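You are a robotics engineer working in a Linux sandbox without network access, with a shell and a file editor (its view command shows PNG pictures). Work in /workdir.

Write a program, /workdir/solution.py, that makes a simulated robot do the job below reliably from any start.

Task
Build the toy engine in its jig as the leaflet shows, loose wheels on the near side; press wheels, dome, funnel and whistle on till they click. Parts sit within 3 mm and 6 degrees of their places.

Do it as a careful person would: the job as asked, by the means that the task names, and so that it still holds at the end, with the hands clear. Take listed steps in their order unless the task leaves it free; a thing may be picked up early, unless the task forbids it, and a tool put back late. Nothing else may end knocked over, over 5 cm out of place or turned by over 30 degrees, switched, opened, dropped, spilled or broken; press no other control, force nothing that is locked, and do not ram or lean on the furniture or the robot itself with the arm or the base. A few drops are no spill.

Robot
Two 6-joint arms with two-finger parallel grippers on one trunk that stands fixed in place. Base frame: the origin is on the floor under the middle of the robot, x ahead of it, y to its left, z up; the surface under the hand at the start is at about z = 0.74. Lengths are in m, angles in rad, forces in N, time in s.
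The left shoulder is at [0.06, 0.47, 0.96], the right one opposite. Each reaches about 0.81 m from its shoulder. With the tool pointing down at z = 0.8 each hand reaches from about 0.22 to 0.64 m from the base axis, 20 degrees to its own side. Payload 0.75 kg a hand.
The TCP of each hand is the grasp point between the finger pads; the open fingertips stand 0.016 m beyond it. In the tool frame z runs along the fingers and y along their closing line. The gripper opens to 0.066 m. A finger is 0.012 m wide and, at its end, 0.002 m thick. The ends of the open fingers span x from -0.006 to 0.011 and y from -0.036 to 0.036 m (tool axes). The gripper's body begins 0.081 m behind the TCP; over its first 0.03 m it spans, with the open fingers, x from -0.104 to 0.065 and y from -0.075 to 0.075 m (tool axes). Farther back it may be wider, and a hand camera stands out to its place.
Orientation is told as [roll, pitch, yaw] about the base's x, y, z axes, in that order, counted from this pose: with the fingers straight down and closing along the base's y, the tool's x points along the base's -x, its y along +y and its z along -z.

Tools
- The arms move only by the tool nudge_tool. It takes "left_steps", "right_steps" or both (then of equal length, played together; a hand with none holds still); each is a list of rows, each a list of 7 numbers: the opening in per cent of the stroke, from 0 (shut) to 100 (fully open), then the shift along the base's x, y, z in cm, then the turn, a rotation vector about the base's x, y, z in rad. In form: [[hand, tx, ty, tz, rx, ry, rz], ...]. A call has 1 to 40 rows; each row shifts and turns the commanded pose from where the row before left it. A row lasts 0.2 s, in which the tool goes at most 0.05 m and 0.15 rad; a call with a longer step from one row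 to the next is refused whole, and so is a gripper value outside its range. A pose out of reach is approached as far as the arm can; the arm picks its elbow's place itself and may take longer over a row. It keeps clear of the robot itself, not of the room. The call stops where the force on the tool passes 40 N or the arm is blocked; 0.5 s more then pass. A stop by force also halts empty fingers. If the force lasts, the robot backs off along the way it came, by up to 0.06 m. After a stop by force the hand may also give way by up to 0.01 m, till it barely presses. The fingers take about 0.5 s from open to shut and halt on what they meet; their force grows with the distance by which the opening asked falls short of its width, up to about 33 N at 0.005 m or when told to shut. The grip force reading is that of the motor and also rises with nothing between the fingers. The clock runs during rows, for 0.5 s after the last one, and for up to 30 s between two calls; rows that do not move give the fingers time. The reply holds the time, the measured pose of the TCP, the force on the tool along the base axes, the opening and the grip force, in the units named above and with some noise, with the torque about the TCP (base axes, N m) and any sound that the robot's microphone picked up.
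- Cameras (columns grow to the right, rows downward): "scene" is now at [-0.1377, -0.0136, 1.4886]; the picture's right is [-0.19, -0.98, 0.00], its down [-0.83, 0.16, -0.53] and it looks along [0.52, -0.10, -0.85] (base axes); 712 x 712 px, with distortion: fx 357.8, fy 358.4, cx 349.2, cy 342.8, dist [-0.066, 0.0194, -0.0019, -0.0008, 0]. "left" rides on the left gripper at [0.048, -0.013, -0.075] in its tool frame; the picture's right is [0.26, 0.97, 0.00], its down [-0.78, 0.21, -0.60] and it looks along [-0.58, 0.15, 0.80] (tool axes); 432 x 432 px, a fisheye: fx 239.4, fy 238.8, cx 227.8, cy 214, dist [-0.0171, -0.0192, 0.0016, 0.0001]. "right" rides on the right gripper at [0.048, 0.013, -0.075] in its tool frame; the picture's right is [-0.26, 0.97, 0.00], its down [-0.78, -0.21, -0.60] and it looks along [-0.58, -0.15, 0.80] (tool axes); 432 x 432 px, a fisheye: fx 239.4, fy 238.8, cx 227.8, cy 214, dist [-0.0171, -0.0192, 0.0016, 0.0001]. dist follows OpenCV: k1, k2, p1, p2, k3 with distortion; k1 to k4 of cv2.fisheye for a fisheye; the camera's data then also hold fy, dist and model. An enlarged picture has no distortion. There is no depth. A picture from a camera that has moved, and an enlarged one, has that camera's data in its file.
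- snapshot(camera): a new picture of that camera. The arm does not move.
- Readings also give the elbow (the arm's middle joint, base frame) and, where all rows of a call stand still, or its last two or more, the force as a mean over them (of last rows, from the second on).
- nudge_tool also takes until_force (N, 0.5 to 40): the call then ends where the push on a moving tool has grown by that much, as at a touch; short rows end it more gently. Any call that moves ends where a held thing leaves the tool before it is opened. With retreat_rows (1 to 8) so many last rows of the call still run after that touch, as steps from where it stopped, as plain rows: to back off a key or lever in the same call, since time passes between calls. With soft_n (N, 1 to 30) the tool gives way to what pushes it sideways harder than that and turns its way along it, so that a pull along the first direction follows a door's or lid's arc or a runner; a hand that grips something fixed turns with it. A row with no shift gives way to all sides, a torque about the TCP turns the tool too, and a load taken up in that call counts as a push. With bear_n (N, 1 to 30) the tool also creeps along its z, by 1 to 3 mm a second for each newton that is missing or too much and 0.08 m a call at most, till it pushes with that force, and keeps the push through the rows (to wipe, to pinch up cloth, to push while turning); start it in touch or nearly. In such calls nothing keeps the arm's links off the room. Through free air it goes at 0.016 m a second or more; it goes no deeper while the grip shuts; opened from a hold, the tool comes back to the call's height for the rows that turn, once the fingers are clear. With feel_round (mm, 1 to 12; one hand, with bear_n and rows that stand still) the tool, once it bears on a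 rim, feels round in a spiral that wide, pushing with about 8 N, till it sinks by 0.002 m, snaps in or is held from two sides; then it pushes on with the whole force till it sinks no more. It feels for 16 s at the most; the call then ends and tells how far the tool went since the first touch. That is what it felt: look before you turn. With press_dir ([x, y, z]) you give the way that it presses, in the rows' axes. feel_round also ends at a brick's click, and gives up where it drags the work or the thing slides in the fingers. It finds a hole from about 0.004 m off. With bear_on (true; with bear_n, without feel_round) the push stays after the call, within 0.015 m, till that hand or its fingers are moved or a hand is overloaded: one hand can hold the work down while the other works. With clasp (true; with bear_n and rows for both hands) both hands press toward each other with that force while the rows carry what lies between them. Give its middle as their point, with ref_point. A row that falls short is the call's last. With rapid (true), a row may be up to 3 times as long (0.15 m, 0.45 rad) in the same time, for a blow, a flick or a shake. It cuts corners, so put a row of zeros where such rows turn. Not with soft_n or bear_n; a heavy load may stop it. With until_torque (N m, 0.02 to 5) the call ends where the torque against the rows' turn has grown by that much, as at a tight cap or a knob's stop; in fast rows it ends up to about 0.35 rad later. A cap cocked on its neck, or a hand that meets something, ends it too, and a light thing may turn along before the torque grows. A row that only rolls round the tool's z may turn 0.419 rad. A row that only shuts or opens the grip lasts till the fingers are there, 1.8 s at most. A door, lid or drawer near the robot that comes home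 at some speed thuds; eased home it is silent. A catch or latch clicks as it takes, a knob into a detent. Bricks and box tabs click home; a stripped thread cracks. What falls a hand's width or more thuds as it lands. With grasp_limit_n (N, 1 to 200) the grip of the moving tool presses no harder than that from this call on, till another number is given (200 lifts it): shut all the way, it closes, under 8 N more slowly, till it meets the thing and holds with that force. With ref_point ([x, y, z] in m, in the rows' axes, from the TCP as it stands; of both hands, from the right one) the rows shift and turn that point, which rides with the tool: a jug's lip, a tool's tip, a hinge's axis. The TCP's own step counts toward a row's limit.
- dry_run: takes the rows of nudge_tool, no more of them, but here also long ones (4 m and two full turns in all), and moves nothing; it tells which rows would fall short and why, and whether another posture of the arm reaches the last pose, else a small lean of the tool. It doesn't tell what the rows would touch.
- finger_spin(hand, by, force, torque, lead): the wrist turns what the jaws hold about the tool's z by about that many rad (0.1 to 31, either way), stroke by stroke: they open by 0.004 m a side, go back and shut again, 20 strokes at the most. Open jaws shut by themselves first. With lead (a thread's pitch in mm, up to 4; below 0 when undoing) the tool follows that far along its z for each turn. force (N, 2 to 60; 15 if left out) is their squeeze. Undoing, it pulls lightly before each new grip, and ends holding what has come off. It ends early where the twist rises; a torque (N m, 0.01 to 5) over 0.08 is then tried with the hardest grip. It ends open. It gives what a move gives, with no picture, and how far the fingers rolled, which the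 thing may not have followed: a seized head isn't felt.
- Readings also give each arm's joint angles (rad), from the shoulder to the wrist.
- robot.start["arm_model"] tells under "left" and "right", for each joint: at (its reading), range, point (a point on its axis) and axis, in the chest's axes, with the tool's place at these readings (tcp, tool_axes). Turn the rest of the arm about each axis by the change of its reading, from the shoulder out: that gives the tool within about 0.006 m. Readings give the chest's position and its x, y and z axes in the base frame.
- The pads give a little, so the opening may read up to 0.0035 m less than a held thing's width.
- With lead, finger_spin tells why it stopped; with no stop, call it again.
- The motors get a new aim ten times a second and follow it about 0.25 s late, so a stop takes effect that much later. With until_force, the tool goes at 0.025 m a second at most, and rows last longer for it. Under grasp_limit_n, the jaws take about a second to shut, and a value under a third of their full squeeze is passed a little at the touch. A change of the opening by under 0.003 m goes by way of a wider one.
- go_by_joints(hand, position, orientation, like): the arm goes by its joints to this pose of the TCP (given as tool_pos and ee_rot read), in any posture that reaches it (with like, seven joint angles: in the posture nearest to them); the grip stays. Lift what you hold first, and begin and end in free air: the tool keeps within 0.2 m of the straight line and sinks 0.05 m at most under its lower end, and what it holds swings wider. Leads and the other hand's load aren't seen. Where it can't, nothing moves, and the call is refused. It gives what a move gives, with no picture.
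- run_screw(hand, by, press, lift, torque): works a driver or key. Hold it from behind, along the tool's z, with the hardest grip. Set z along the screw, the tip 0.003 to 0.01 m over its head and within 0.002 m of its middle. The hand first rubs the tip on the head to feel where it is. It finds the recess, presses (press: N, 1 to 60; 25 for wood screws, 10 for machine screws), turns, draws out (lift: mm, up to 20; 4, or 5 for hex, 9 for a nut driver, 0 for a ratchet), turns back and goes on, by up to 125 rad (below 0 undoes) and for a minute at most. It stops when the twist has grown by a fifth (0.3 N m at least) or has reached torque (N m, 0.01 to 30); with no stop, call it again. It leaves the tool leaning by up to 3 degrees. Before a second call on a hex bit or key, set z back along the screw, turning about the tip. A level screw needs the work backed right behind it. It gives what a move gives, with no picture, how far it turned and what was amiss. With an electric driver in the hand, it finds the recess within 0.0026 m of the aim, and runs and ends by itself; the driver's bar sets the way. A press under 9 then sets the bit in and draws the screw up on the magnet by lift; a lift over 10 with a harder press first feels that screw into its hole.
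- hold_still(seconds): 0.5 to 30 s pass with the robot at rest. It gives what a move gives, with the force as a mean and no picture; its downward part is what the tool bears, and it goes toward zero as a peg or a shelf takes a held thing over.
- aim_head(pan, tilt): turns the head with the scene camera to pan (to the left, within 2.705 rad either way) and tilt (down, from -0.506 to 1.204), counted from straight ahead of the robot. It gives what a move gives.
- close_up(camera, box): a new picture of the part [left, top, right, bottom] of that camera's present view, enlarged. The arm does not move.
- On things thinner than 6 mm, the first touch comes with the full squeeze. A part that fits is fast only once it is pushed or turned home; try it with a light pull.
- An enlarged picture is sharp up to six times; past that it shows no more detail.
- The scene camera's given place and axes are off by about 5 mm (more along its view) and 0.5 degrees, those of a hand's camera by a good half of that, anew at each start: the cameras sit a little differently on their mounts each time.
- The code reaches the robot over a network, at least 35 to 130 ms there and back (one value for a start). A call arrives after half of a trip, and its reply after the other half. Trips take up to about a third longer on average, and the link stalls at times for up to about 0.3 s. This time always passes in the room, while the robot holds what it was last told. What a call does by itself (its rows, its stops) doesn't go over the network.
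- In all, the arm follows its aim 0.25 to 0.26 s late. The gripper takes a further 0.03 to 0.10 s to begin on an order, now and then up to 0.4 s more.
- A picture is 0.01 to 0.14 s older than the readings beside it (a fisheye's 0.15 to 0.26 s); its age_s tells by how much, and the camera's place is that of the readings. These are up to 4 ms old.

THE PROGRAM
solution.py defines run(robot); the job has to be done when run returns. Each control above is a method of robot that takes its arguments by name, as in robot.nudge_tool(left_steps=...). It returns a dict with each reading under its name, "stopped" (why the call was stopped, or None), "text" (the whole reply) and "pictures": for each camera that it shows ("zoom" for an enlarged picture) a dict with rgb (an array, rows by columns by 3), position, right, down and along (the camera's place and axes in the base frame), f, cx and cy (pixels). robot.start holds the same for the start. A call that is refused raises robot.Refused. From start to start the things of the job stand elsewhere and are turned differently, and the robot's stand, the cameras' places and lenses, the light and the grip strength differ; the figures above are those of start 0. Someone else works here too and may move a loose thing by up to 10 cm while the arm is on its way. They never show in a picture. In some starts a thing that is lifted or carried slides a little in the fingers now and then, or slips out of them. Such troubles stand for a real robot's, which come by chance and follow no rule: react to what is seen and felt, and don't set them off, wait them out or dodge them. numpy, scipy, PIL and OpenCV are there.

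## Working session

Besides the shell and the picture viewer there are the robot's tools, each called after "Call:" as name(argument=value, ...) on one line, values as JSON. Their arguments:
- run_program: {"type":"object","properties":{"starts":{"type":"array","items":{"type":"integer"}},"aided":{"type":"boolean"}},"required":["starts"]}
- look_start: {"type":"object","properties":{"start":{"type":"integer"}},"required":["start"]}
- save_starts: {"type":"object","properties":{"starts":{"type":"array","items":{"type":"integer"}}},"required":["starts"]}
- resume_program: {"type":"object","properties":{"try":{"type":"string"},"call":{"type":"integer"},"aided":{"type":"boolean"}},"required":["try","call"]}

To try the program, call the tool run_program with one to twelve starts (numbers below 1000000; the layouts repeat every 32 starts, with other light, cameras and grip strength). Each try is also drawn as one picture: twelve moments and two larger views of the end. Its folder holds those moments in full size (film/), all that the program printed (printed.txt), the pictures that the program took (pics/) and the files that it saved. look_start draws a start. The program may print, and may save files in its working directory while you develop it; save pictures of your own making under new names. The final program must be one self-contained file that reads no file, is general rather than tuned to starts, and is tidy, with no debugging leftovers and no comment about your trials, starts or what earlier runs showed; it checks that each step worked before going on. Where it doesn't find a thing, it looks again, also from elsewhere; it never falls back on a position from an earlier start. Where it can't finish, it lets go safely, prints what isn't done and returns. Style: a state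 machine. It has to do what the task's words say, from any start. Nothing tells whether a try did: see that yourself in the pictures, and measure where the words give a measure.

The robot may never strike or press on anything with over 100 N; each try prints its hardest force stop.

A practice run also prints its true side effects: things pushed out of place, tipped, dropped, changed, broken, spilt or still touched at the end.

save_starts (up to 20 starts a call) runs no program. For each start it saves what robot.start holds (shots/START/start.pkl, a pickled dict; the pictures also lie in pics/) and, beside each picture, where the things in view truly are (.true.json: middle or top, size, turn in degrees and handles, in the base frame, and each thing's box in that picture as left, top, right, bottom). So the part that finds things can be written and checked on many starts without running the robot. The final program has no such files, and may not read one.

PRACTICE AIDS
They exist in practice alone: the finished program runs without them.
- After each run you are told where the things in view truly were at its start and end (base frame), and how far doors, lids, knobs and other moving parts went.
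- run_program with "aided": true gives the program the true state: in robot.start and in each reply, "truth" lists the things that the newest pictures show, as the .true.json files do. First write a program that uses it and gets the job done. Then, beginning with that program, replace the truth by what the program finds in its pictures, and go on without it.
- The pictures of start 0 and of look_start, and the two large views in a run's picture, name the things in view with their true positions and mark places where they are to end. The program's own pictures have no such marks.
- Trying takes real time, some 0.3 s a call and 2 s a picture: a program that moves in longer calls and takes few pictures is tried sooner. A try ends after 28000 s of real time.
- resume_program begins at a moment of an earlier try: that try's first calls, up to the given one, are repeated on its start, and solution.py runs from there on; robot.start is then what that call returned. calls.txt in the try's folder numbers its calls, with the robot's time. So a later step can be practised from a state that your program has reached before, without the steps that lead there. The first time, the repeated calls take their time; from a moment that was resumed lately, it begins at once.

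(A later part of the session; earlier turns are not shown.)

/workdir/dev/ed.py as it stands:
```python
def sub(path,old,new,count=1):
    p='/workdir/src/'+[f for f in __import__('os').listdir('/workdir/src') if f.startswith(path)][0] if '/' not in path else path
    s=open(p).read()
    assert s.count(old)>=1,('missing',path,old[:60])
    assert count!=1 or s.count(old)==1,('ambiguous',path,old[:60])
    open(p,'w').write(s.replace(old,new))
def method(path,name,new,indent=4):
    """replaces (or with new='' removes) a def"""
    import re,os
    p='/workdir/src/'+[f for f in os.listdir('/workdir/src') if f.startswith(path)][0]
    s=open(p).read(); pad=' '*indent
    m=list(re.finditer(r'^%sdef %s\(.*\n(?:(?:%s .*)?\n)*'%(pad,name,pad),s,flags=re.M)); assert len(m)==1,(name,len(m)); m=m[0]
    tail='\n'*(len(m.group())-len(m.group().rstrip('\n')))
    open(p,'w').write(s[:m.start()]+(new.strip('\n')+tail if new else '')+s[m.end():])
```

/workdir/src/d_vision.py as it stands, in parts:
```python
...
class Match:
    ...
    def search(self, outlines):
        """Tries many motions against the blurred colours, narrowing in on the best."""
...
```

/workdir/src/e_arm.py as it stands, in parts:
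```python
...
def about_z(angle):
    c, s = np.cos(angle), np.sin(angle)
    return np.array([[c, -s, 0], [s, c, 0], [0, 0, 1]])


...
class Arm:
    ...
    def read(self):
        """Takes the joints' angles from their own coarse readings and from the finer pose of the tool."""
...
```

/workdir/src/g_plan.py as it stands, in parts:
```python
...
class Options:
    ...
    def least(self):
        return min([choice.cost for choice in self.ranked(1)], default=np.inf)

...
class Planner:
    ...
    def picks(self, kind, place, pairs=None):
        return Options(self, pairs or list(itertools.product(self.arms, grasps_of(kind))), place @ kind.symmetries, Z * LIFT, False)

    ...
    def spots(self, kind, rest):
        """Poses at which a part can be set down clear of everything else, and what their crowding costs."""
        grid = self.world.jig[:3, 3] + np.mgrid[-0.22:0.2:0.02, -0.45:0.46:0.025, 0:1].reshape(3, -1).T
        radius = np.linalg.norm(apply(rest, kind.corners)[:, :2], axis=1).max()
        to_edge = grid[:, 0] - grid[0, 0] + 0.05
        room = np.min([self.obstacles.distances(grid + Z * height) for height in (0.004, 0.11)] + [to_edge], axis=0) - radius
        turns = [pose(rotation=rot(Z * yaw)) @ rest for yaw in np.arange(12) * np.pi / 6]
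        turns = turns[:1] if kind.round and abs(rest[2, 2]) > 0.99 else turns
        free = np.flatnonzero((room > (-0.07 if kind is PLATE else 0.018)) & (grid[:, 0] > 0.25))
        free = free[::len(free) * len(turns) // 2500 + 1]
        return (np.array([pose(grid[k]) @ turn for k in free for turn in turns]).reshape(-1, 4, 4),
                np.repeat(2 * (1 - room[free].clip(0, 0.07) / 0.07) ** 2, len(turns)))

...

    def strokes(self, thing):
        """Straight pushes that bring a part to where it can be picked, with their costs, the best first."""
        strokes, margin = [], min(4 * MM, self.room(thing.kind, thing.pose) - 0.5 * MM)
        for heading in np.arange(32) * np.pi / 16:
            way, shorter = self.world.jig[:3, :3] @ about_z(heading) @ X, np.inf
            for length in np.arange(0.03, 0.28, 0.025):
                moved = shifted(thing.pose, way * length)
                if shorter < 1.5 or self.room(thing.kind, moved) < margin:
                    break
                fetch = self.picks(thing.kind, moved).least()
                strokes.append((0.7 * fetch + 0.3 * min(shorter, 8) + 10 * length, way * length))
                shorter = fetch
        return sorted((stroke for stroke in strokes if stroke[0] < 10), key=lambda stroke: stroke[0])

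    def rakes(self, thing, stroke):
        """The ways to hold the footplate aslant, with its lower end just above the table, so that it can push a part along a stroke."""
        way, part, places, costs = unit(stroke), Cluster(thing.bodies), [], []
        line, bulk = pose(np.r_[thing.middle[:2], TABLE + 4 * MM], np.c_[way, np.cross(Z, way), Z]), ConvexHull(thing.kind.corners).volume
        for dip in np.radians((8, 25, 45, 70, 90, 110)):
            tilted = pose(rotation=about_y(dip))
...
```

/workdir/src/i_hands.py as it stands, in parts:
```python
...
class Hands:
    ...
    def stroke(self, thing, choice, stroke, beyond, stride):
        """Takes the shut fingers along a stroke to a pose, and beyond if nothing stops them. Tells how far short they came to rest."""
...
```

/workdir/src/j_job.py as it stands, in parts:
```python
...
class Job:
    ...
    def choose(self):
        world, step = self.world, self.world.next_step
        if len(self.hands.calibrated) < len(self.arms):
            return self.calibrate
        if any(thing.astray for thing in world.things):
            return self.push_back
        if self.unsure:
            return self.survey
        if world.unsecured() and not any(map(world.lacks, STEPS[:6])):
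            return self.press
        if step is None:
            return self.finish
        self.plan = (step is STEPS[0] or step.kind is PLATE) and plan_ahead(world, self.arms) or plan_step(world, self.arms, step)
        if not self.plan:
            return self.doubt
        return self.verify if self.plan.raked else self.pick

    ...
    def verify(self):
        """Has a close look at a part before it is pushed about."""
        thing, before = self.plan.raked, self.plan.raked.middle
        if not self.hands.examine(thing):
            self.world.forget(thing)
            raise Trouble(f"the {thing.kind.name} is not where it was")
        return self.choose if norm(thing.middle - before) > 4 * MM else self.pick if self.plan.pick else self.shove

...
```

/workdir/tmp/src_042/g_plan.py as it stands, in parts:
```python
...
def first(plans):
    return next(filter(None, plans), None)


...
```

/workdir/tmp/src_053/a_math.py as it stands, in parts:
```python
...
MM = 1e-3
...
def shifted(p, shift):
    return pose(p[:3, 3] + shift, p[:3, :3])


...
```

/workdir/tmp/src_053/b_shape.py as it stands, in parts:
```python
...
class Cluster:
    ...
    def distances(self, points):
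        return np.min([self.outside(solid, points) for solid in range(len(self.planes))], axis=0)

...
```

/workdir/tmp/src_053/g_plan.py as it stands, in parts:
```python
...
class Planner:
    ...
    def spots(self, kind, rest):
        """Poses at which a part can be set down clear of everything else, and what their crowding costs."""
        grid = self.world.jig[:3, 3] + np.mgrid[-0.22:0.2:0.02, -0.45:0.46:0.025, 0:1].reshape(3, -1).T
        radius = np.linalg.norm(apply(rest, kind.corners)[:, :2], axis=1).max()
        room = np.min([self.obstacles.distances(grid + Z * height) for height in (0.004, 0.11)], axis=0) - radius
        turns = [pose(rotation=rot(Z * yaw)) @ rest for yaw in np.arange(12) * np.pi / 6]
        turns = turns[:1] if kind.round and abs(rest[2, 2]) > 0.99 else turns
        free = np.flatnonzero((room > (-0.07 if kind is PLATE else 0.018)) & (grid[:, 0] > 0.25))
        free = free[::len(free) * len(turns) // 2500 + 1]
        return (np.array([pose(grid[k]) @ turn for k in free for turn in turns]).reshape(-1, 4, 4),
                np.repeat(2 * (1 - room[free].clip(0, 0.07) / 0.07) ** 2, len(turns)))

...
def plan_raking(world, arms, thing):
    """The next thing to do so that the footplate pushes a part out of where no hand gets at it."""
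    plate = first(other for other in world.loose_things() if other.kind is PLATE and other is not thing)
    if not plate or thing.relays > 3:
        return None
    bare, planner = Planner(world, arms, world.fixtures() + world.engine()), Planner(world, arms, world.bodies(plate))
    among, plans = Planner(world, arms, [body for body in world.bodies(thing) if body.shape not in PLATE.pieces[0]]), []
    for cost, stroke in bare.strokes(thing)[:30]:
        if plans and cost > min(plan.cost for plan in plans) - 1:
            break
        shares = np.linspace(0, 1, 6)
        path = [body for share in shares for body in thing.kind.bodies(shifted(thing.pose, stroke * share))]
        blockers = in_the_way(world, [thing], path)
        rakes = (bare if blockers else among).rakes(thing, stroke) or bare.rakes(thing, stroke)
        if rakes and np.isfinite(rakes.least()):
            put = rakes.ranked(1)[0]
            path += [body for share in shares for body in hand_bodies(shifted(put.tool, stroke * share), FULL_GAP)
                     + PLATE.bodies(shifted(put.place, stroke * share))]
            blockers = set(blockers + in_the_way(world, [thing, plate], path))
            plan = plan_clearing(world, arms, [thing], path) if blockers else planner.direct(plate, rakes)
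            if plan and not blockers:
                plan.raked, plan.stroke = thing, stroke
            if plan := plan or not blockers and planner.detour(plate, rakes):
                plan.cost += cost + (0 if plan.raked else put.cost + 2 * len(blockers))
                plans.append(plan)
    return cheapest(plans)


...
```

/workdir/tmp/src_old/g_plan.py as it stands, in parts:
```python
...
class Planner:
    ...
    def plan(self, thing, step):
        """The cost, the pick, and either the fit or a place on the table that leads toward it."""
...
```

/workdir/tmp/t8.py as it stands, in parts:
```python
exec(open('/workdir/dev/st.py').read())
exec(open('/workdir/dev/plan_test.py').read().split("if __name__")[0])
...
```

```bash
cd /workdir; cp -r src tmp/src_053b; cp tmp/src_053/g_plan.py src/g_plan.py; cat > tmp/e.py <<'EOF'
import sys,re; sys.path.insert(0,'/workdir/dev')
from ed import *
def old(f,name,indent=4):
    s=open('/workdir/tmp/src_053/'+f).read(); pad=' '*indent
    return re.search(r'^%sdef %s\(.*\n(?:(?:%s .*)?\n)*'%(pad,name,pad),s,flags=re.M).group()
sub('g','''        room = np.min([self.obstacles.distances(grid + Z * height) for height in (0.004, 0.11)], axis=0) - radius''','''        to_edge = grid[:, 0] - grid[0, 0] + 0.05
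        room = np.min([self.obstacles.distances(grid + Z * height) for height in (0.004, 0.11)] + [to_edge], axis=0) - radius''')
sub('g','thing.relays > 3:\n        return None','thing.relays > 4:\n        return None')
for n in ('stroke','shove'): method('i',n,'')
method('i','poke',old('i_hands.py','poke'))
method('j','shove','')
sub('j','else self.pick if self.plan.pick else self.shove','else self.pick')
method('g','strokes','''
    def strokes(self, thing):
        """Straight pushes that bring a part to where it can be picked, even if it strays a little, with their costs; the best first."""
        room, lengths = self.room(thing.kind, thing.pose), np.arange(0.03, 0.28, 0.025)
        ways = [self.world.jig[:3, :3] @ about_z(heading) @ X for heading in np.arange(32) * np.pi / 16]
        fetches, free = np.full((len(ways), len(lengths)), 12.0), np.zeros((len(ways), len(lengths)), bool)
        for i, way in enumerate(ways):
            for k, moved in enumerate(shifted(thing.pose, way * length) for length in lengths):
                if self.room(thing.kind, moved) < min(4 * MM, room - 1.5 * MM):
                    break
                free[i, k], fetches[i, k] = True, min(self.picks(thing.kind, moved).least(), 9)
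        strokes = []
        for i, k in np.argwhere(fetches < 8):
            strays = [j % len(ways) for j in range(i - 3, i + 4) if free[j % len(ways), 0] and (abs(j - i) < 2 or room < 6 * MM)]
            shorter = fetches[i, k - 1] if k else 8
            if shorter > 1.5:
                strokes.append((0.35 * (fetches[i, k] + fetches[strays, k].max()) + 0.3 * shorter + 10 * lengths[k], ways[i] * lengths[k]))
        return sorted(strokes, key=lambda stroke: stroke[0])
''')
EOF
python3 tmp/e.py; cat src/g_plan.py
```

```text
# ----------------------------------------------------------------------------- planning

PARKING = {hand: pose((0.25, side * 0.55, 1.12), DOWN) for hand, side in zip(HANDS, (1, -1))}
LEANS = (0, 12, 24, 30, 36, 45, 54, 63, 78, 90, 102, 117, 126, 135, 145, 160, 180)
BACK = pose(-Z * 0.03)
LIFT = 0.04
FOREARM_CLUSTER = Cluster([Body(Shape().box((-35, 35), (-35, 35), (-300, 0)), np.eye(4))])


def hand_bodies(tool, gap):
    return finger_bodies(tool, gap) + [Body(PALM, tool)]


@functools.cache
def hand_cluster(gap_in_mm):
    return Cluster(hand_bodies(np.eye(4), gap_in_mm * MM))


@functools.cache
def finger_cluster(side):
    return Cluster([Body(FINGERS[side], np.eye(4))])


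@functools.cache
def part_cluster(kind):
    return Cluster(kind.bodies(np.eye(4)))


HAND_CORNERS = hand_cluster(50).corners[ConvexHull(hand_cluster(50).corners).vertices]


class Grasp:
    """Where the hand is in a part's frame, how wide it is on the part, and how wide on its way there."""

    def __init__(self, tool, width, opening, lean=0.0, cost=0.0):
        self.tool, self.width, self.opening, self.lean, self.cost = tool, width, opening, lean, cost

    @property
    def release(self):
        """How wide the hand has to open to let go."""
        return min(self.opening, max(self.width + 4 * MM, self.opening - 7 * MM))

    def slid(self, tool):
        return Grasp(tool, self.width, self.opening, self.lean, self.cost)


class GripGrasp(Grasp):
    """A grip taken with the hand leaning about the closing line, and perhaps askew. It has no opening unless just the pads touch the part."""

    def __init__(self, kind, grip, lean, skew=0.0, roll=0.0):
        askew = about_z(skew) @ rot(np.cross(grip.closing, Z) * roll)
        closing, along = askew @ grip.closing, askew @ rot(grip.closing * lean) @ -Z
        turn = np.c_[np.cross(closing, along), closing, along]
        point = grip.point(lean) + Z * (len(grip.band) - 1) * grip.width / 2 * abs(np.tan(roll))
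        self.tool = pose(point - turn @ (PAD_MIDDLE, 0, FINGERTIP - grip.depth), turn)
        self.kind, self.width, self.lean, self.askew = kind, grip.width, lean, np.hypot(skew * (not kind.round), roll)
        self.cost = grip.cost + 3 * self.askew

    def clear(self, gap, back):
        return part_cluster(self.kind).clearance(hand_cluster(round(gap / MM)), self.tool @ pose(-Z * back), 0.01) > 1.4 * MM

    def touches(self, side):
        finger = shifted(self.tool, Z * 2 * MM) @ pose(Y * side * (self.width / 2 - 3 * MM))
        return part_cluster(self.kind).clearance(finger_cluster(side), finger, 0.01) < 0

    def opening(self):
        if not (all(map(self.touches, FINGERS)) if self.askew else self.clear(self.width + 4 * MM, 0)):
            return None
        return first(gap for gap in np.minimum(self.width + np.array([11, 18, 25]) * MM, FULL_GAP)
                     if all(self.clear(gap - 2 * MM, back) for back in (0, 0.008, 0.018, 0.03)))


@functools.cache
def grasps_of(kind):
    leans = {side * lean for lean in LEANS for side in (1, -1) if lean < (110 if kind.flips else 180)} | {0 if kind.flips else 180}
    rolls = (0, 18 * DEG, -18 * DEG) if kind in (BOILER, SMOKEBOX) else (0,)
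    grasps = [GripGrasp(kind, grip, lean * DEG, 0, roll) for grip in kind.grips for lean in sorted(leans) for roll in rolls
              if not roll or grip.closing is Y]
    return [grasp for grasp in grasps if grasp.opening]


@functools.cache
def askew_grasps_of(kind):
    """More grasps, at any lean and not all square to the part's faces: good enough to fetch it from the edge of the reach."""
    random, count = np.random.default_rng(0), 1500 if kind.round else 6000
    leans = random.choice((1, -1), count) * random.triangular(0, 40, 120, count)
    askew = random.uniform(-1, 1, (count, 2)) * ((9, 5.5) if kind is PLATE else (26, 24)) * (random.random((count, 2)) < 0.75)
    return [GripGrasp(kind, random.choice(kind.grips), *angles) for angles in np.radians(np.c_[leans, askew])]


def strain(q):
    """A cost for postures near the joints' limits or with a stretched elbow; infinite out of reach."""
    room = np.minimum(q - JOINT_RANGE[0], JOINT_RANGE[1] - q) - (0.12, 0.025, 0.2, 0.12, 0.07, 0.12)
    cost = (np.maximum(0, 1 - room / (0.3, 0.12, 0.57, 0.8, 0.38, 0.6)) ** 2) @ (1, 1, 5.2, 1, 1.8, 1)
    return np.where((room > 0).all(-1), cost + 0.05 * np.abs(q[..., 5]), np.inf)


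def lean_costs(tools):
    """A cost for a leaning hand; infinite where it lies nearly flat or touches the table."""
    lean = np.arccos(np.clip(-tools[..., 2, 2], -1, 1))
    height = (tools[..., 2, :3] @ HAND_CORNERS.T).min(-1) + tools[..., 2, 3] - TABLE
    return np.where((lean < 72 * DEG) & (height > 1.1 * MM), (lean / 0.8) ** 2, np.inf)


def slant_costs(tools):
    """A cost for a camera that sees what the fingers hold from the side rather than from above."""
    slant = np.arccos(-tools[..., 2, :3] @ unit(PADS - CAMERA_MOUNTS["left"][:3, 3] * (1, 0, 1)))
    return (np.maximum(0, slant - 40 * DEG) / (18 * DEG)) ** 2


def posture_costs(arm, tools, lift):
    """What poses of the hand cost on a bare table, if it also has to get to where the lift takes it."""
    costs = lean_costs(tools)
    possible = np.isfinite(costs)
    costs[possible] += np.maximum(strain(arm.reach(tools[possible])), 0.5 * strain(arm.reach(pose(lift) @ tools[possible])))
    return costs


class Choice:
    """A pose of a part at which an arm can hold it with a grasp."""

    def __init__(self, cost, arm, grasp, place):
        self.cost, self.arm, self.grasp, self.place = cost, arm, grasp, place
        self.tool = place @ grasp.tool


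class Options:
    """The ways to hold a part at one of some poses, by pairs of an arm and a grasp.

    Each pair has a cheap lower bound on its cost; its clearance is only worked out when asked for."""

    def __init__(self, planner, pairs, places, lift, fitting):
        self.planner, self.pairs, self.places, self.lift, self.fitting = planner, pairs, places, lift, fitting
        self.costs = np.array([[grasp.cost / 2] * len(places) for _, grasp in pairs])
        for arm in planner.arms:
            if own := [k for k, pair in enumerate(pairs) if pair[0] is arm]:
                self.costs[own] += posture_costs(arm, places @ np.array([[pairs[k][1].tool] for k in own]), lift)
        self.bounds, self.choices = self.costs.min(1), {}

    def charge(self, costs):
        self.costs += costs
        self.bounds = self.costs.min(1)

    def sweep(self, choice):
        """The hand's gap and its poses at the part, on its way back, and on its way in from the side."""
        tools = [choice.tool, choice.tool @ BACK] + ([] if self.lift[2] else [shifted(choice.tool, self.lift)])
        return choice.grasp.release if self.fitting else choice.grasp.opening, tools

    def best(self, k):
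        if k not in self.choices:
            (arm, grasp), best = self.pairs[k], Choice(np.inf, *self.pairs[k], self.places[0])
            for i in np.argsort(self.costs[k]):
                if self.costs[k, i] >= best.cost or not grasp.opening:
                    break
                choice = Choice(self.costs[k, i], arm, grasp, self.places[i])
                choice.cost += self.planner.crowding(arm, *self.sweep(choice))
                best = min(best, choice, key=lambda option: option.cost)
            self.choices[k] = best
        return self.choices[k]

    def ranked(self, count, extra=0.0):
        """The best few choices, each with its cost plus the extra one of its pair."""
        found, extra = [], np.broadcast_to(extra, self.bounds.shape)
        for k in np.argsort(self.bounds + extra):
            if self.bounds[k] + extra[k] >= (found[count - 1][0] if len(found) >= count else np.inf):
                break
            if np.isfinite(self.best(k).cost):
                found = sorted(found + [(self.best(k).cost + extra[k], k)])
        return [self.best(k) for _, k in found[:count]]

    def least(self):
        return min([choice.cost for choice in self.ranked(1)], default=np.inf)

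    def takes(self, kind, rest):
        """The best few choices with which the part could be set down in a rest."""
        tools = pose(Z * TABLE) @ rest @ kind.symmetries @ np.array([[grasp.tool] for _, grasp in self.pairs])
        return self.ranked(10, lean_costs(tools).min(1))


class Plan:
    """A part is to be picked and then fitted for a step, or used to rake another one out by a stroke, or else set down."""

    def __init__(self, cost, thing, pick, put, step=None):
        self.cost, self.thing, self.pick, self.put, self.step = cost, thing, pick, put, step
        self.raked, self.stroke = None, None


def cheapest(options):
    return min((option for option in options if option and np.isfinite(option.cost)), key=lambda option: option.cost, default=None)


class Planner:
    """Chooses grasps, places and ways among some bodies that stand on the table."""

    def __init__(self, world, arms, bodies):
        self.world, self.arms, self.obstacles = world, arms, Cluster(bodies)

    def clearance(self, arm, cluster, q, limit):
        """How far the hand and the forearm keep from things, and how high the hand's lowest point is."""
        tool = arm.calibration.tool(arm.hand, q)
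        forearm = pose(tool[:3, 3] - tool[:3, 2] * HAND_LENGTH, about_z(q[0]) @ about_y(q[1] + q[2]))
        room = self.obstacles.clearance(cluster, tool, limit)
        if forearm[2, 3] < TABLE + 0.3:
            room = min(room, self.obstacles.clearance(FOREARM_CLUSTER, forearm, limit))
        return room, (cluster.corners @ tool[2, :3]).min() + tool[2, 3] - TABLE

    def crowding(self, arm, gap, tools):
        """What it costs that things come near the hand in these poses; infinite if they touch."""
        room = 0.01
        for q in arm.reach(np.array(tools)):
            room = self.clearance(arm, hand_cluster(round(gap / MM)), q, room)[0] if np.isfinite(q).all() else 0
            if room < 0.8 * MM:
                return np.inf
        return 3 * (1 - room / 0.01) ** 3

    def picks(self, kind, place, pairs=None):
        return Options(self, pairs or list(itertools.product(self.arms, grasps_of(kind))), place @ kind.symmetries, Z * LIFT, False)

    def fetches(self, thing):
        """The picks for setting a part down elsewhere: square ones, and askew ones if those are hard."""
        picks = self.picks(thing.kind, thing.pose)
        if picks.least() <= 4.5:
            return picks
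        askew = self.picks(thing.kind, thing.pose, list(itertools.product(self.arms, askew_grasps_of(thing.kind))))
        return self.picks(thing.kind, thing.pose, picks.pairs + [(choice.arm, choice.grasp) for choice in askew.ranked(8)])

    def fits(self, step, pairs=None):
        pairs = pairs or list(itertools.product(self.arms, grasps_of(step.kind)))
        places = pose(Z * step.short) @ self.world.jig @ step.place @ step.kind.symmetries
        options = Options(self, pairs, places, step.entry * (step.catches[0] + 0.012 - step.short), True)
        if step.kind is WHEEL:
            options.charge([[0 if 20 * DEG < grasp.lean < 40 * DEG else np.inf] for _, grasp in pairs])
        elif step.kind is not AXLE:
            options.charge(slant_costs(places @ np.array([[grasp.tool] for _, grasp in pairs])))
        return options

    def spots(self, kind, rest):
        """Poses at which a part can be set down clear of everything else, and what their crowding costs."""
        grid = self.world.jig[:3, 3] + np.mgrid[-0.22:0.2:0.02, -0.45:0.46:0.025, 0:1].reshape(3, -1).T
        radius = np.linalg.norm(apply(rest, kind.corners)[:, :2], axis=1).max()
        to_edge = grid[:, 0] - grid[0, 0] + 0.05
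        room = np.min([self.obstacles.distances(grid + Z * height) for height in (0.004, 0.11)] + [to_edge], axis=0) - radius
        turns = [pose(rotation=rot(Z * yaw)) @ rest for yaw in np.arange(12) * np.pi / 6]
        turns = turns[:1] if kind.round and abs(rest[2, 2]) > 0.99 else turns
        free = np.flatnonzero((room > (-0.07 if kind is PLATE else 0.018)) & (grid[:, 0] > 0.25))
        free = free[::len(free) * len(turns) // 2500 + 1]
        return (np.array([pose(grid[k]) @ turn for k in free for turn in turns]).reshape(-1, 4, 4),
                np.repeat(2 * (1 - room[free].clip(0, 0.07) / 0.07) ** 2, len(turns)))

    def relay(self, thing, takes, onward, rest):
        """A plan that sets the part down in a rest with one of the takes, where one of the onward choices gets at it."""
        kind, legs = thing.kind, [takes] + ([onward] if onward else [])
        spots, crowding = self.spots(kind, rest)
        if not takes or not len(spots):
            return None
        places = spots[:, None] @ kind.symmetries
        bounds = [np.array([end.cost + posture_costs(end.arm, places @ end.grasp.tool, Z * LIFT).min(1) for end in leg]) for leg in legs]
        totals, best = crowding + sum(bound.min(0) for bound in bounds), None
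        roomy = (k for k in np.argsort(totals) if np.isfinite(totals[k]) and self.room(kind, spots[k]) > 0.014)
        for k in itertools.islice(roomy, 50):
            if best and totals[k] > best.cost - 0.1:
                break
            ways = [cheapest(Plan(leg[i].cost + at.cost, thing, leg[i], at) for i in np.argsort(bound[:, k])[:2]
                             for at in self.picks(kind, spots[k], [(leg[i].arm, leg[i].grasp)]).ranked(1))
                    for leg, bound in zip(legs, bounds)]
            if all(ways):
                best = cheapest([best, Plan(crowding[k] + sum(way.cost for way in ways), thing, ways[0].pick, ways[0].put)])
        return best

    def direct(self, thing, puts, step=None):
        """The best plan that puts the part in place with the grasp that picks it."""
        picks, best = self.picks(thing.kind, thing.pose, puts.pairs), None
        for k in np.argsort(picks.bounds + puts.bounds):
            if picks.bounds[k] + puts.bounds[k] >= (best.cost if best else np.inf):
                break
            if np.isfinite(picks.best(k).cost):
                best = cheapest([best, Plan(picks.best(k).cost + puts.best(k).cost, thing, picks.best(k), puts.best(k), step)])
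        return best

    def room(self, kind, place):
        """How far a part at a pose keeps from things."""
        return self.obstacles.clearance(part_cluster(kind), place, 0.02)

    def strokes(self, thing):
        """Straight pushes that bring a part to where it can be picked, even if it strays a little, with their costs; the best first."""
        room, lengths = self.room(thing.kind, thing.pose), np.arange(0.03, 0.28, 0.025)
        ways = [self.world.jig[:3, :3] @ about_z(heading) @ X for heading in np.arange(32) * np.pi / 16]
        fetches, free = np.full((len(ways), len(lengths)), 12.0), np.zeros((len(ways), len(lengths)), bool)
        for i, way in enumerate(ways):
            for k, moved in enumerate(shifted(thing.pose, way * length) for length in lengths):
                if self.room(thing.kind, moved) < min(4 * MM, room - 1.5 * MM):
                    break
                free[i, k], fetches[i, k] = True, min(self.picks(thing.kind, moved).least(), 9)
        strokes = []
        for i, k in np.argwhere(fetches < 8):
            strays = [j % len(ways) for j in range(i - 3, i + 4) if free[j % len(ways), 0] and (abs(j - i) < 2 or room < 6 * MM)]
            shorter = fetches[i, k - 1] if k else 8
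            if shorter > 1.5:
                strokes.append((0.35 * (fetches[i, k] + fetches[strays, k].max()) + 0.3 * shorter + 10 * lengths[k], ways[i] * lengths[k]))
        return sorted(strokes, key=lambda stroke: stroke[0])

    def rakes(self, thing, stroke):
        """The ways to hold the footplate aslant, with its lower end just above the table, so that it can push a part along a stroke."""
        way, part, places, costs = unit(stroke), Cluster(thing.bodies), [], []
        line, bulk = pose(np.r_[thing.middle[:2], TABLE + 4 * MM], np.c_[way, np.cross(Z, way), Z]), ConvexHull(thing.kind.corners).volume
        for dip in np.radians((8, 25, 45, 70, 90, 110)):
            tilted = pose(rotation=about_y(dip))
            lowest = min(apply(tilted, PLATE.corners), key=lambda corner: corner[2])
            starts = (line @ shifted(tilted, (-lowest[0] - back, 0, -lowest[2])) for back in np.arange(0.012, 0.2, 0.003))
            start = next(start for start in starts if part.clearance(part_cluster(PLATE), start, 0.02) > 0.01)
            for aside in sorted(np.arange(-36, 37, 6) * MM, key=abs):
                place = shifted(start, line[:3, 1] * aside)
                if (room := min(self.room(PLATE, shifted(place, stroke * share)) for share in (0, 0.33, 0.67, 1))) > 2.5 * MM:
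                    places += list(place @ PLATE.symmetries)
                    costs += [(aside / 0.015) ** 2 + (np.sin(dip) * bulk / 8e-5) ** 2 + (4 * MM / room) ** 2] * len(PLATE.symmetries)
                    if room > 8 * MM:
                        break
        if not places:
            return None
        pairs = [(arm, grasp) for arm in self.arms for grasp in grasps_of(PLATE) if abs(grasp.lean) < 60 * DEG]
        options = Options(self, pairs, np.array(places), stroke, True)
        options.charge(costs)
        return options

    def detour(self, thing, puts):
        """The best plan that sets the part down on the way to its place, upright if one move can do that."""
        kind, picks, onward = thing.kind, self.fetches(thing), puts.ranked(6)
        rests = kind.rests[:1] + [rest for rest in kind.rests[1:] if not thing.upright and abs(rest[2, 2] - thing.pose[2, 2]) > 0.5]
        for targets, rest in itertools.product((onward, []), rests) if onward else ():
            if relay := self.relay(thing, picks.takes(kind, rest), targets, rest):
                relay.cost += 2 + 3 * thing.relays + (0 if targets else 20)
                return relay
        return None

    def pinches(self, step):
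        """The best way to pinch a wheelset: one fingertip on top of the far wheel, the other at the near hub."""
        choices = []
        for arm, lean, side in itertools.product(self.arms, np.arange(-35, 36, 5) * DEG, (1, -1)):
            turn = rot(X * lean) @ rot(-Y * 19.5 * DEG) @ rot(Z * side * np.pi / 2) @ DOWN
            tip = np.array([PAD_MIDDLE, np.sign(turn[0, 1]) * FULL_GAP / 2, FINGERTIP])
            tread = self.world.jig @ pose((0.025, step.y, AXLE_HEIGHT * MM), rot(X * lean)) @ pose(Z * 0.022)
            tool = pose(tread[:3, 3] - self.world.jig[:3, :3] @ turn @ tip, self.world.jig[:3, :3] @ turn)
            cost = posture_costs(arm, tool[None], tread[:3, 2] * 0.03)[0] + (lean / 0.6) ** 2
            if np.isfinite(cost):
                cost += self.crowding(arm, FULL_GAP, [tool, shifted(tool, tread[:3, 2] * 0.025)])
                choices.append(Choice(cost, arm, Grasp(inv(tread) @ tool, FULL_GAP, FULL_GAP), tread))
        return cheapest(choices)

    def pokes(self, thing, hub, radius, stroke):
        """The best pose in which the shut fingers end a stroke against a part, with their tips at a radius above a hub."""
        part, options, best = Cluster(thing.bodies), [], None
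        for arm, lean, tilt, quarter in itertools.product(self.arms, np.arange(-36, 37, 12) * DEG, np.arange(0, 37, 12) * DEG, range(4)):
            leaning = self.world.jig[:3, :3] @ rot(X * lean)
            turn = leaning @ rot(-Y * tilt) @ rot(Z * quarter * np.pi / 2) @ DOWN
            tool = pose(hub + leaning[:, 2] * radius - turn @ PADS, turn)
            options.append((posture_costs(arm, tool[None], Z * 0.03)[0], arm, tool))
        for cost, arm, tool in sorted(options, key=lambda option: option[0]):
            if cost >= (best.cost if best else np.inf):
                break
            backs = (back for back in np.arange(0, 0.012, 0.5 * MM)
                     if part.clearance(hand_cluster(0), shifted(tool, -unit(stroke) * back), 0.01) > 0)
            if (back := next(backs, None)) is not None:
                end = shifted(tool, -unit(stroke) * back)
                cost += (back / 0.005) ** 2 + self.crowding(arm, 0, [end, shifted(end, -stroke), shifted(end, Z * 0.03 - stroke)])
                best = cheapest([best, Choice(cost, arm, Grasp(np.eye(4), 0, 0), end)])
        return best

    def raised(self, arm, cluster, q, level):
        """The posture in which the hand's lowest point is up at a level, drawn in as far as the reach needs."""
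        tool = arm.calibration.tool(arm.hand, q)
        lift = Z * max(0, level - self.clearance(arm, cluster, q, 0)[1])
        inward = unit((SHOULDERS[arm.hand] - tool[:3, 3] + tool[:3, 2] * HAND_LENGTH) * (1, 1, 0))
        options = arm.reach(np.array([shifted(tool, lift + inward * pull) for pull in np.arange(0, 0.25, 0.01)]))
        return next((option for option in options if option[2] > min(q[2], 0.55)), q + (0, -2 * lift[2], 0, 0, 0, 0))

    def route(self, arm, cluster, goal, margin):
        """Postures that lead the hand up, over everything in between, and down to the goal."""
        def shortfall(start, end, least):
            count = int(norm((end - start) * (5, 5, 4, 2, 2, 1)) / 0.12) + 2
            rooms = [self.clearance(arm, cluster, q, least) for q in np.linspace(start, end, count)]
            return least - min(min(room, height + 0.01) for room, height in rooms) - 2 * MM

        routes, narrow = [], [self.clearance(arm, cluster, q, margin)[0] for q in (arm.q, goal)]
        for level in (0.085, 0.13, 0.18, 0.23, 0.29):
            knots = [arm.q] + [self.raised(arm, cluster, q, level) for q in (arm.q, goal)] + [goal]
            routes.append((sum(max(0, shortfall(*leg)) for leg in zip(knots, knots[1:], (narrow[0], margin, narrow[1]))), knots[1:]))
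            if routes[-1][0] == 0:
                break
        return min(routes, key=lambda route: route[0])[1]


def plan_step(world, arms, step):
    """The next thing to do for a step: fit a part, bring one into reach, or clear away what is in the way."""
    room = [body for back in (0, 0.02) for body in step.kind.bodies(world.jig @ shifted(step.place, step.entry * back))]
    blockers = in_the_way(world, [], room)
    if any(thing.kind is not step.kind for thing in blockers) or len(blockers) > 1:
        return plan_clearing(world, arms, [], room) or first(plan_raking(world, arms, thing) for thing in blockers)
    planners = {thing: Planner(world, arms, world.bodies(thing)) for thing in blockers or world.loose_things() if thing.kind is step.kind}
    best = cheapest(planner.direct(thing, planner.fits(step), step) for thing, planner in planners.items())
    for thing, planner in planners.items():
        if not best or best.cost > planner.picks(thing.kind, thing.pose).least() + planner.fits(step).least() + 3:
            best = cheapest([best, planner.detour(thing, planner.fits(step))])
    bare = Planner(world, arms, world.fixtures() + world.engine())
    for thing, planner in planners.items():
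        for options in (lambda among: among.fits(step), lambda among: among.fetches(thing))[:1 if best else 2]:
            free = options(bare)
            if options(planner).least() > free.least() + 2.5:
                gap, tools = free.sweep(free.ranked(1)[0])
                if plan := plan_clearing(world, arms, [thing], [body for tool in tools for body in hand_bodies(tool, gap)]):
                    return plan
    return best or first(plan_raking(world, arms, thing) for thing in planners if bare.fetches(thing).least() > 8)


def in_the_way(world, spared, sweep):
    """The loose parts that some bodies would touch."""
    cluster = Cluster(sweep)
    return [thing for thing in world.loose_things() if thing not in spared
            and cluster.clearance(part_cluster(thing.kind), thing.pose, 0.01) < 4 * MM]


def plan_clearing(world, arms, spared, sweep):
    """A plan that takes a loose part out of the way of some bodies."""
    shadow = [Body(body.shape, shifted(body.pose, -Z * drop)) for body in sweep for drop in (0, 0.04)]
    return first(plan_removal(world, arms, thing, shadow) for thing in in_the_way(world, spared, sweep) if thing.relays < 3)


def plan_removal(world, arms, thing, shunned=()):
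    """A plan that sets a part down where it is in nobody's way and can be picked when its turn comes."""
    picks, step = Planner(world, arms, world.bodies(thing)).fetches(thing), last_step(thing.kind)
    onward = Planner(world, arms, world.fixtures() + world.engine_before(step)).fits(step).ranked(6)
    apron = [Body(APRON, world.jig)] if any(map(world.lacks, STEPS[:6])) else []
    later = Planner(world, arms, world.bodies(thing) + world.engine_before(step) + apron + list(shunned))
    return first(later.relay(thing, picks.takes(thing.kind, rest), targets, rest) for rest in thing.kind.rests for targets in (onward, []))


def plan_unloading(world, arms, thing, take):
    """A plan that sets down a held part: so that it stands if that can be done, or else just as it hangs."""
    planner, hanging = Planner(world, arms, world.bodies(thing)), thing.kind.resting(thing.pose)
    rests = thing.kind.rests + [shifted(hanging, Z * height) for height in (0, 0.008, 0.02)]
    return first(planner.relay(thing, [take], [], rest) for rest in rests)


def plan_raking(world, arms, thing):
    """The next thing to do so that the footplate pushes a part out of where no hand gets at it."""
    plate = first(other for other in world.loose_things() if other.kind is PLATE and other is not thing)
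    if not plate or thing.relays > 4:
        return None
    bare, planner = Planner(world, arms, world.fixtures() + world.engine()), Planner(world, arms, world.bodies(plate))
    among, plans = Planner(world, arms, [body for body in world.bodies(thing) if body.shape not in PLATE.pieces[0]]), []
    for cost, stroke in bare.strokes(thing)[:30]:
        if plans and cost > min(plan.cost for plan in plans) - 1:
            break
        shares = np.linspace(0, 1, 6)
        path = [body for share in shares for body in thing.kind.bodies(shifted(thing.pose, stroke * share))]
        blockers = in_the_way(world, [thing], path)
        rakes = (bare if blockers else among).rakes(thing, stroke) or bare.rakes(thing, stroke)
        if rakes and np.isfinite(rakes.least()):
            put = rakes.ranked(1)[0]
            path += [body for share in shares for body in hand_bodies(shifted(put.tool, stroke * share), FULL_GAP)
                     + PLATE.bodies(shifted(put.place, stroke * share))]
            blockers = set(blockers + in_the_way(world, [thing, plate], path))
            plan = plan_clearing(world, arms, [thing], path) if blockers else planner.direct(plate, rakes)
            if plan and not blockers:
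                plan.raked, plan.stroke = thing, stroke
            if plan := plan or not blockers and planner.detour(plate, rakes):
                plan.cost += cost + (0 if plan.raked else put.cost + 2 * len(blockers))
                plans.append(plan)
    return cheapest(plans)


def plan_ahead(world, arms):
    """A plan that fetches a part from where the growing engine would shut it in, while the footplate is still at hand."""
    now = Planner(world, arms, world.fixtures() + world.engine())
    for thing in world.loose_things():
        if thing.relays < 4:
            later = Planner(world, arms, world.fixtures() + world.engine_before(last_step(thing.kind))).picks(thing.kind, thing.pose).least()
            if later > 2 and later > min(now.picks(thing.kind, thing.pose).least() + 2, 8):
                plan = plan_removal(world, arms, thing) if later > 8 or not thing.relays else None
                if plan := plan or later > 8 and plan_raking(world, arms, thing):
                    return plan
    return None
```

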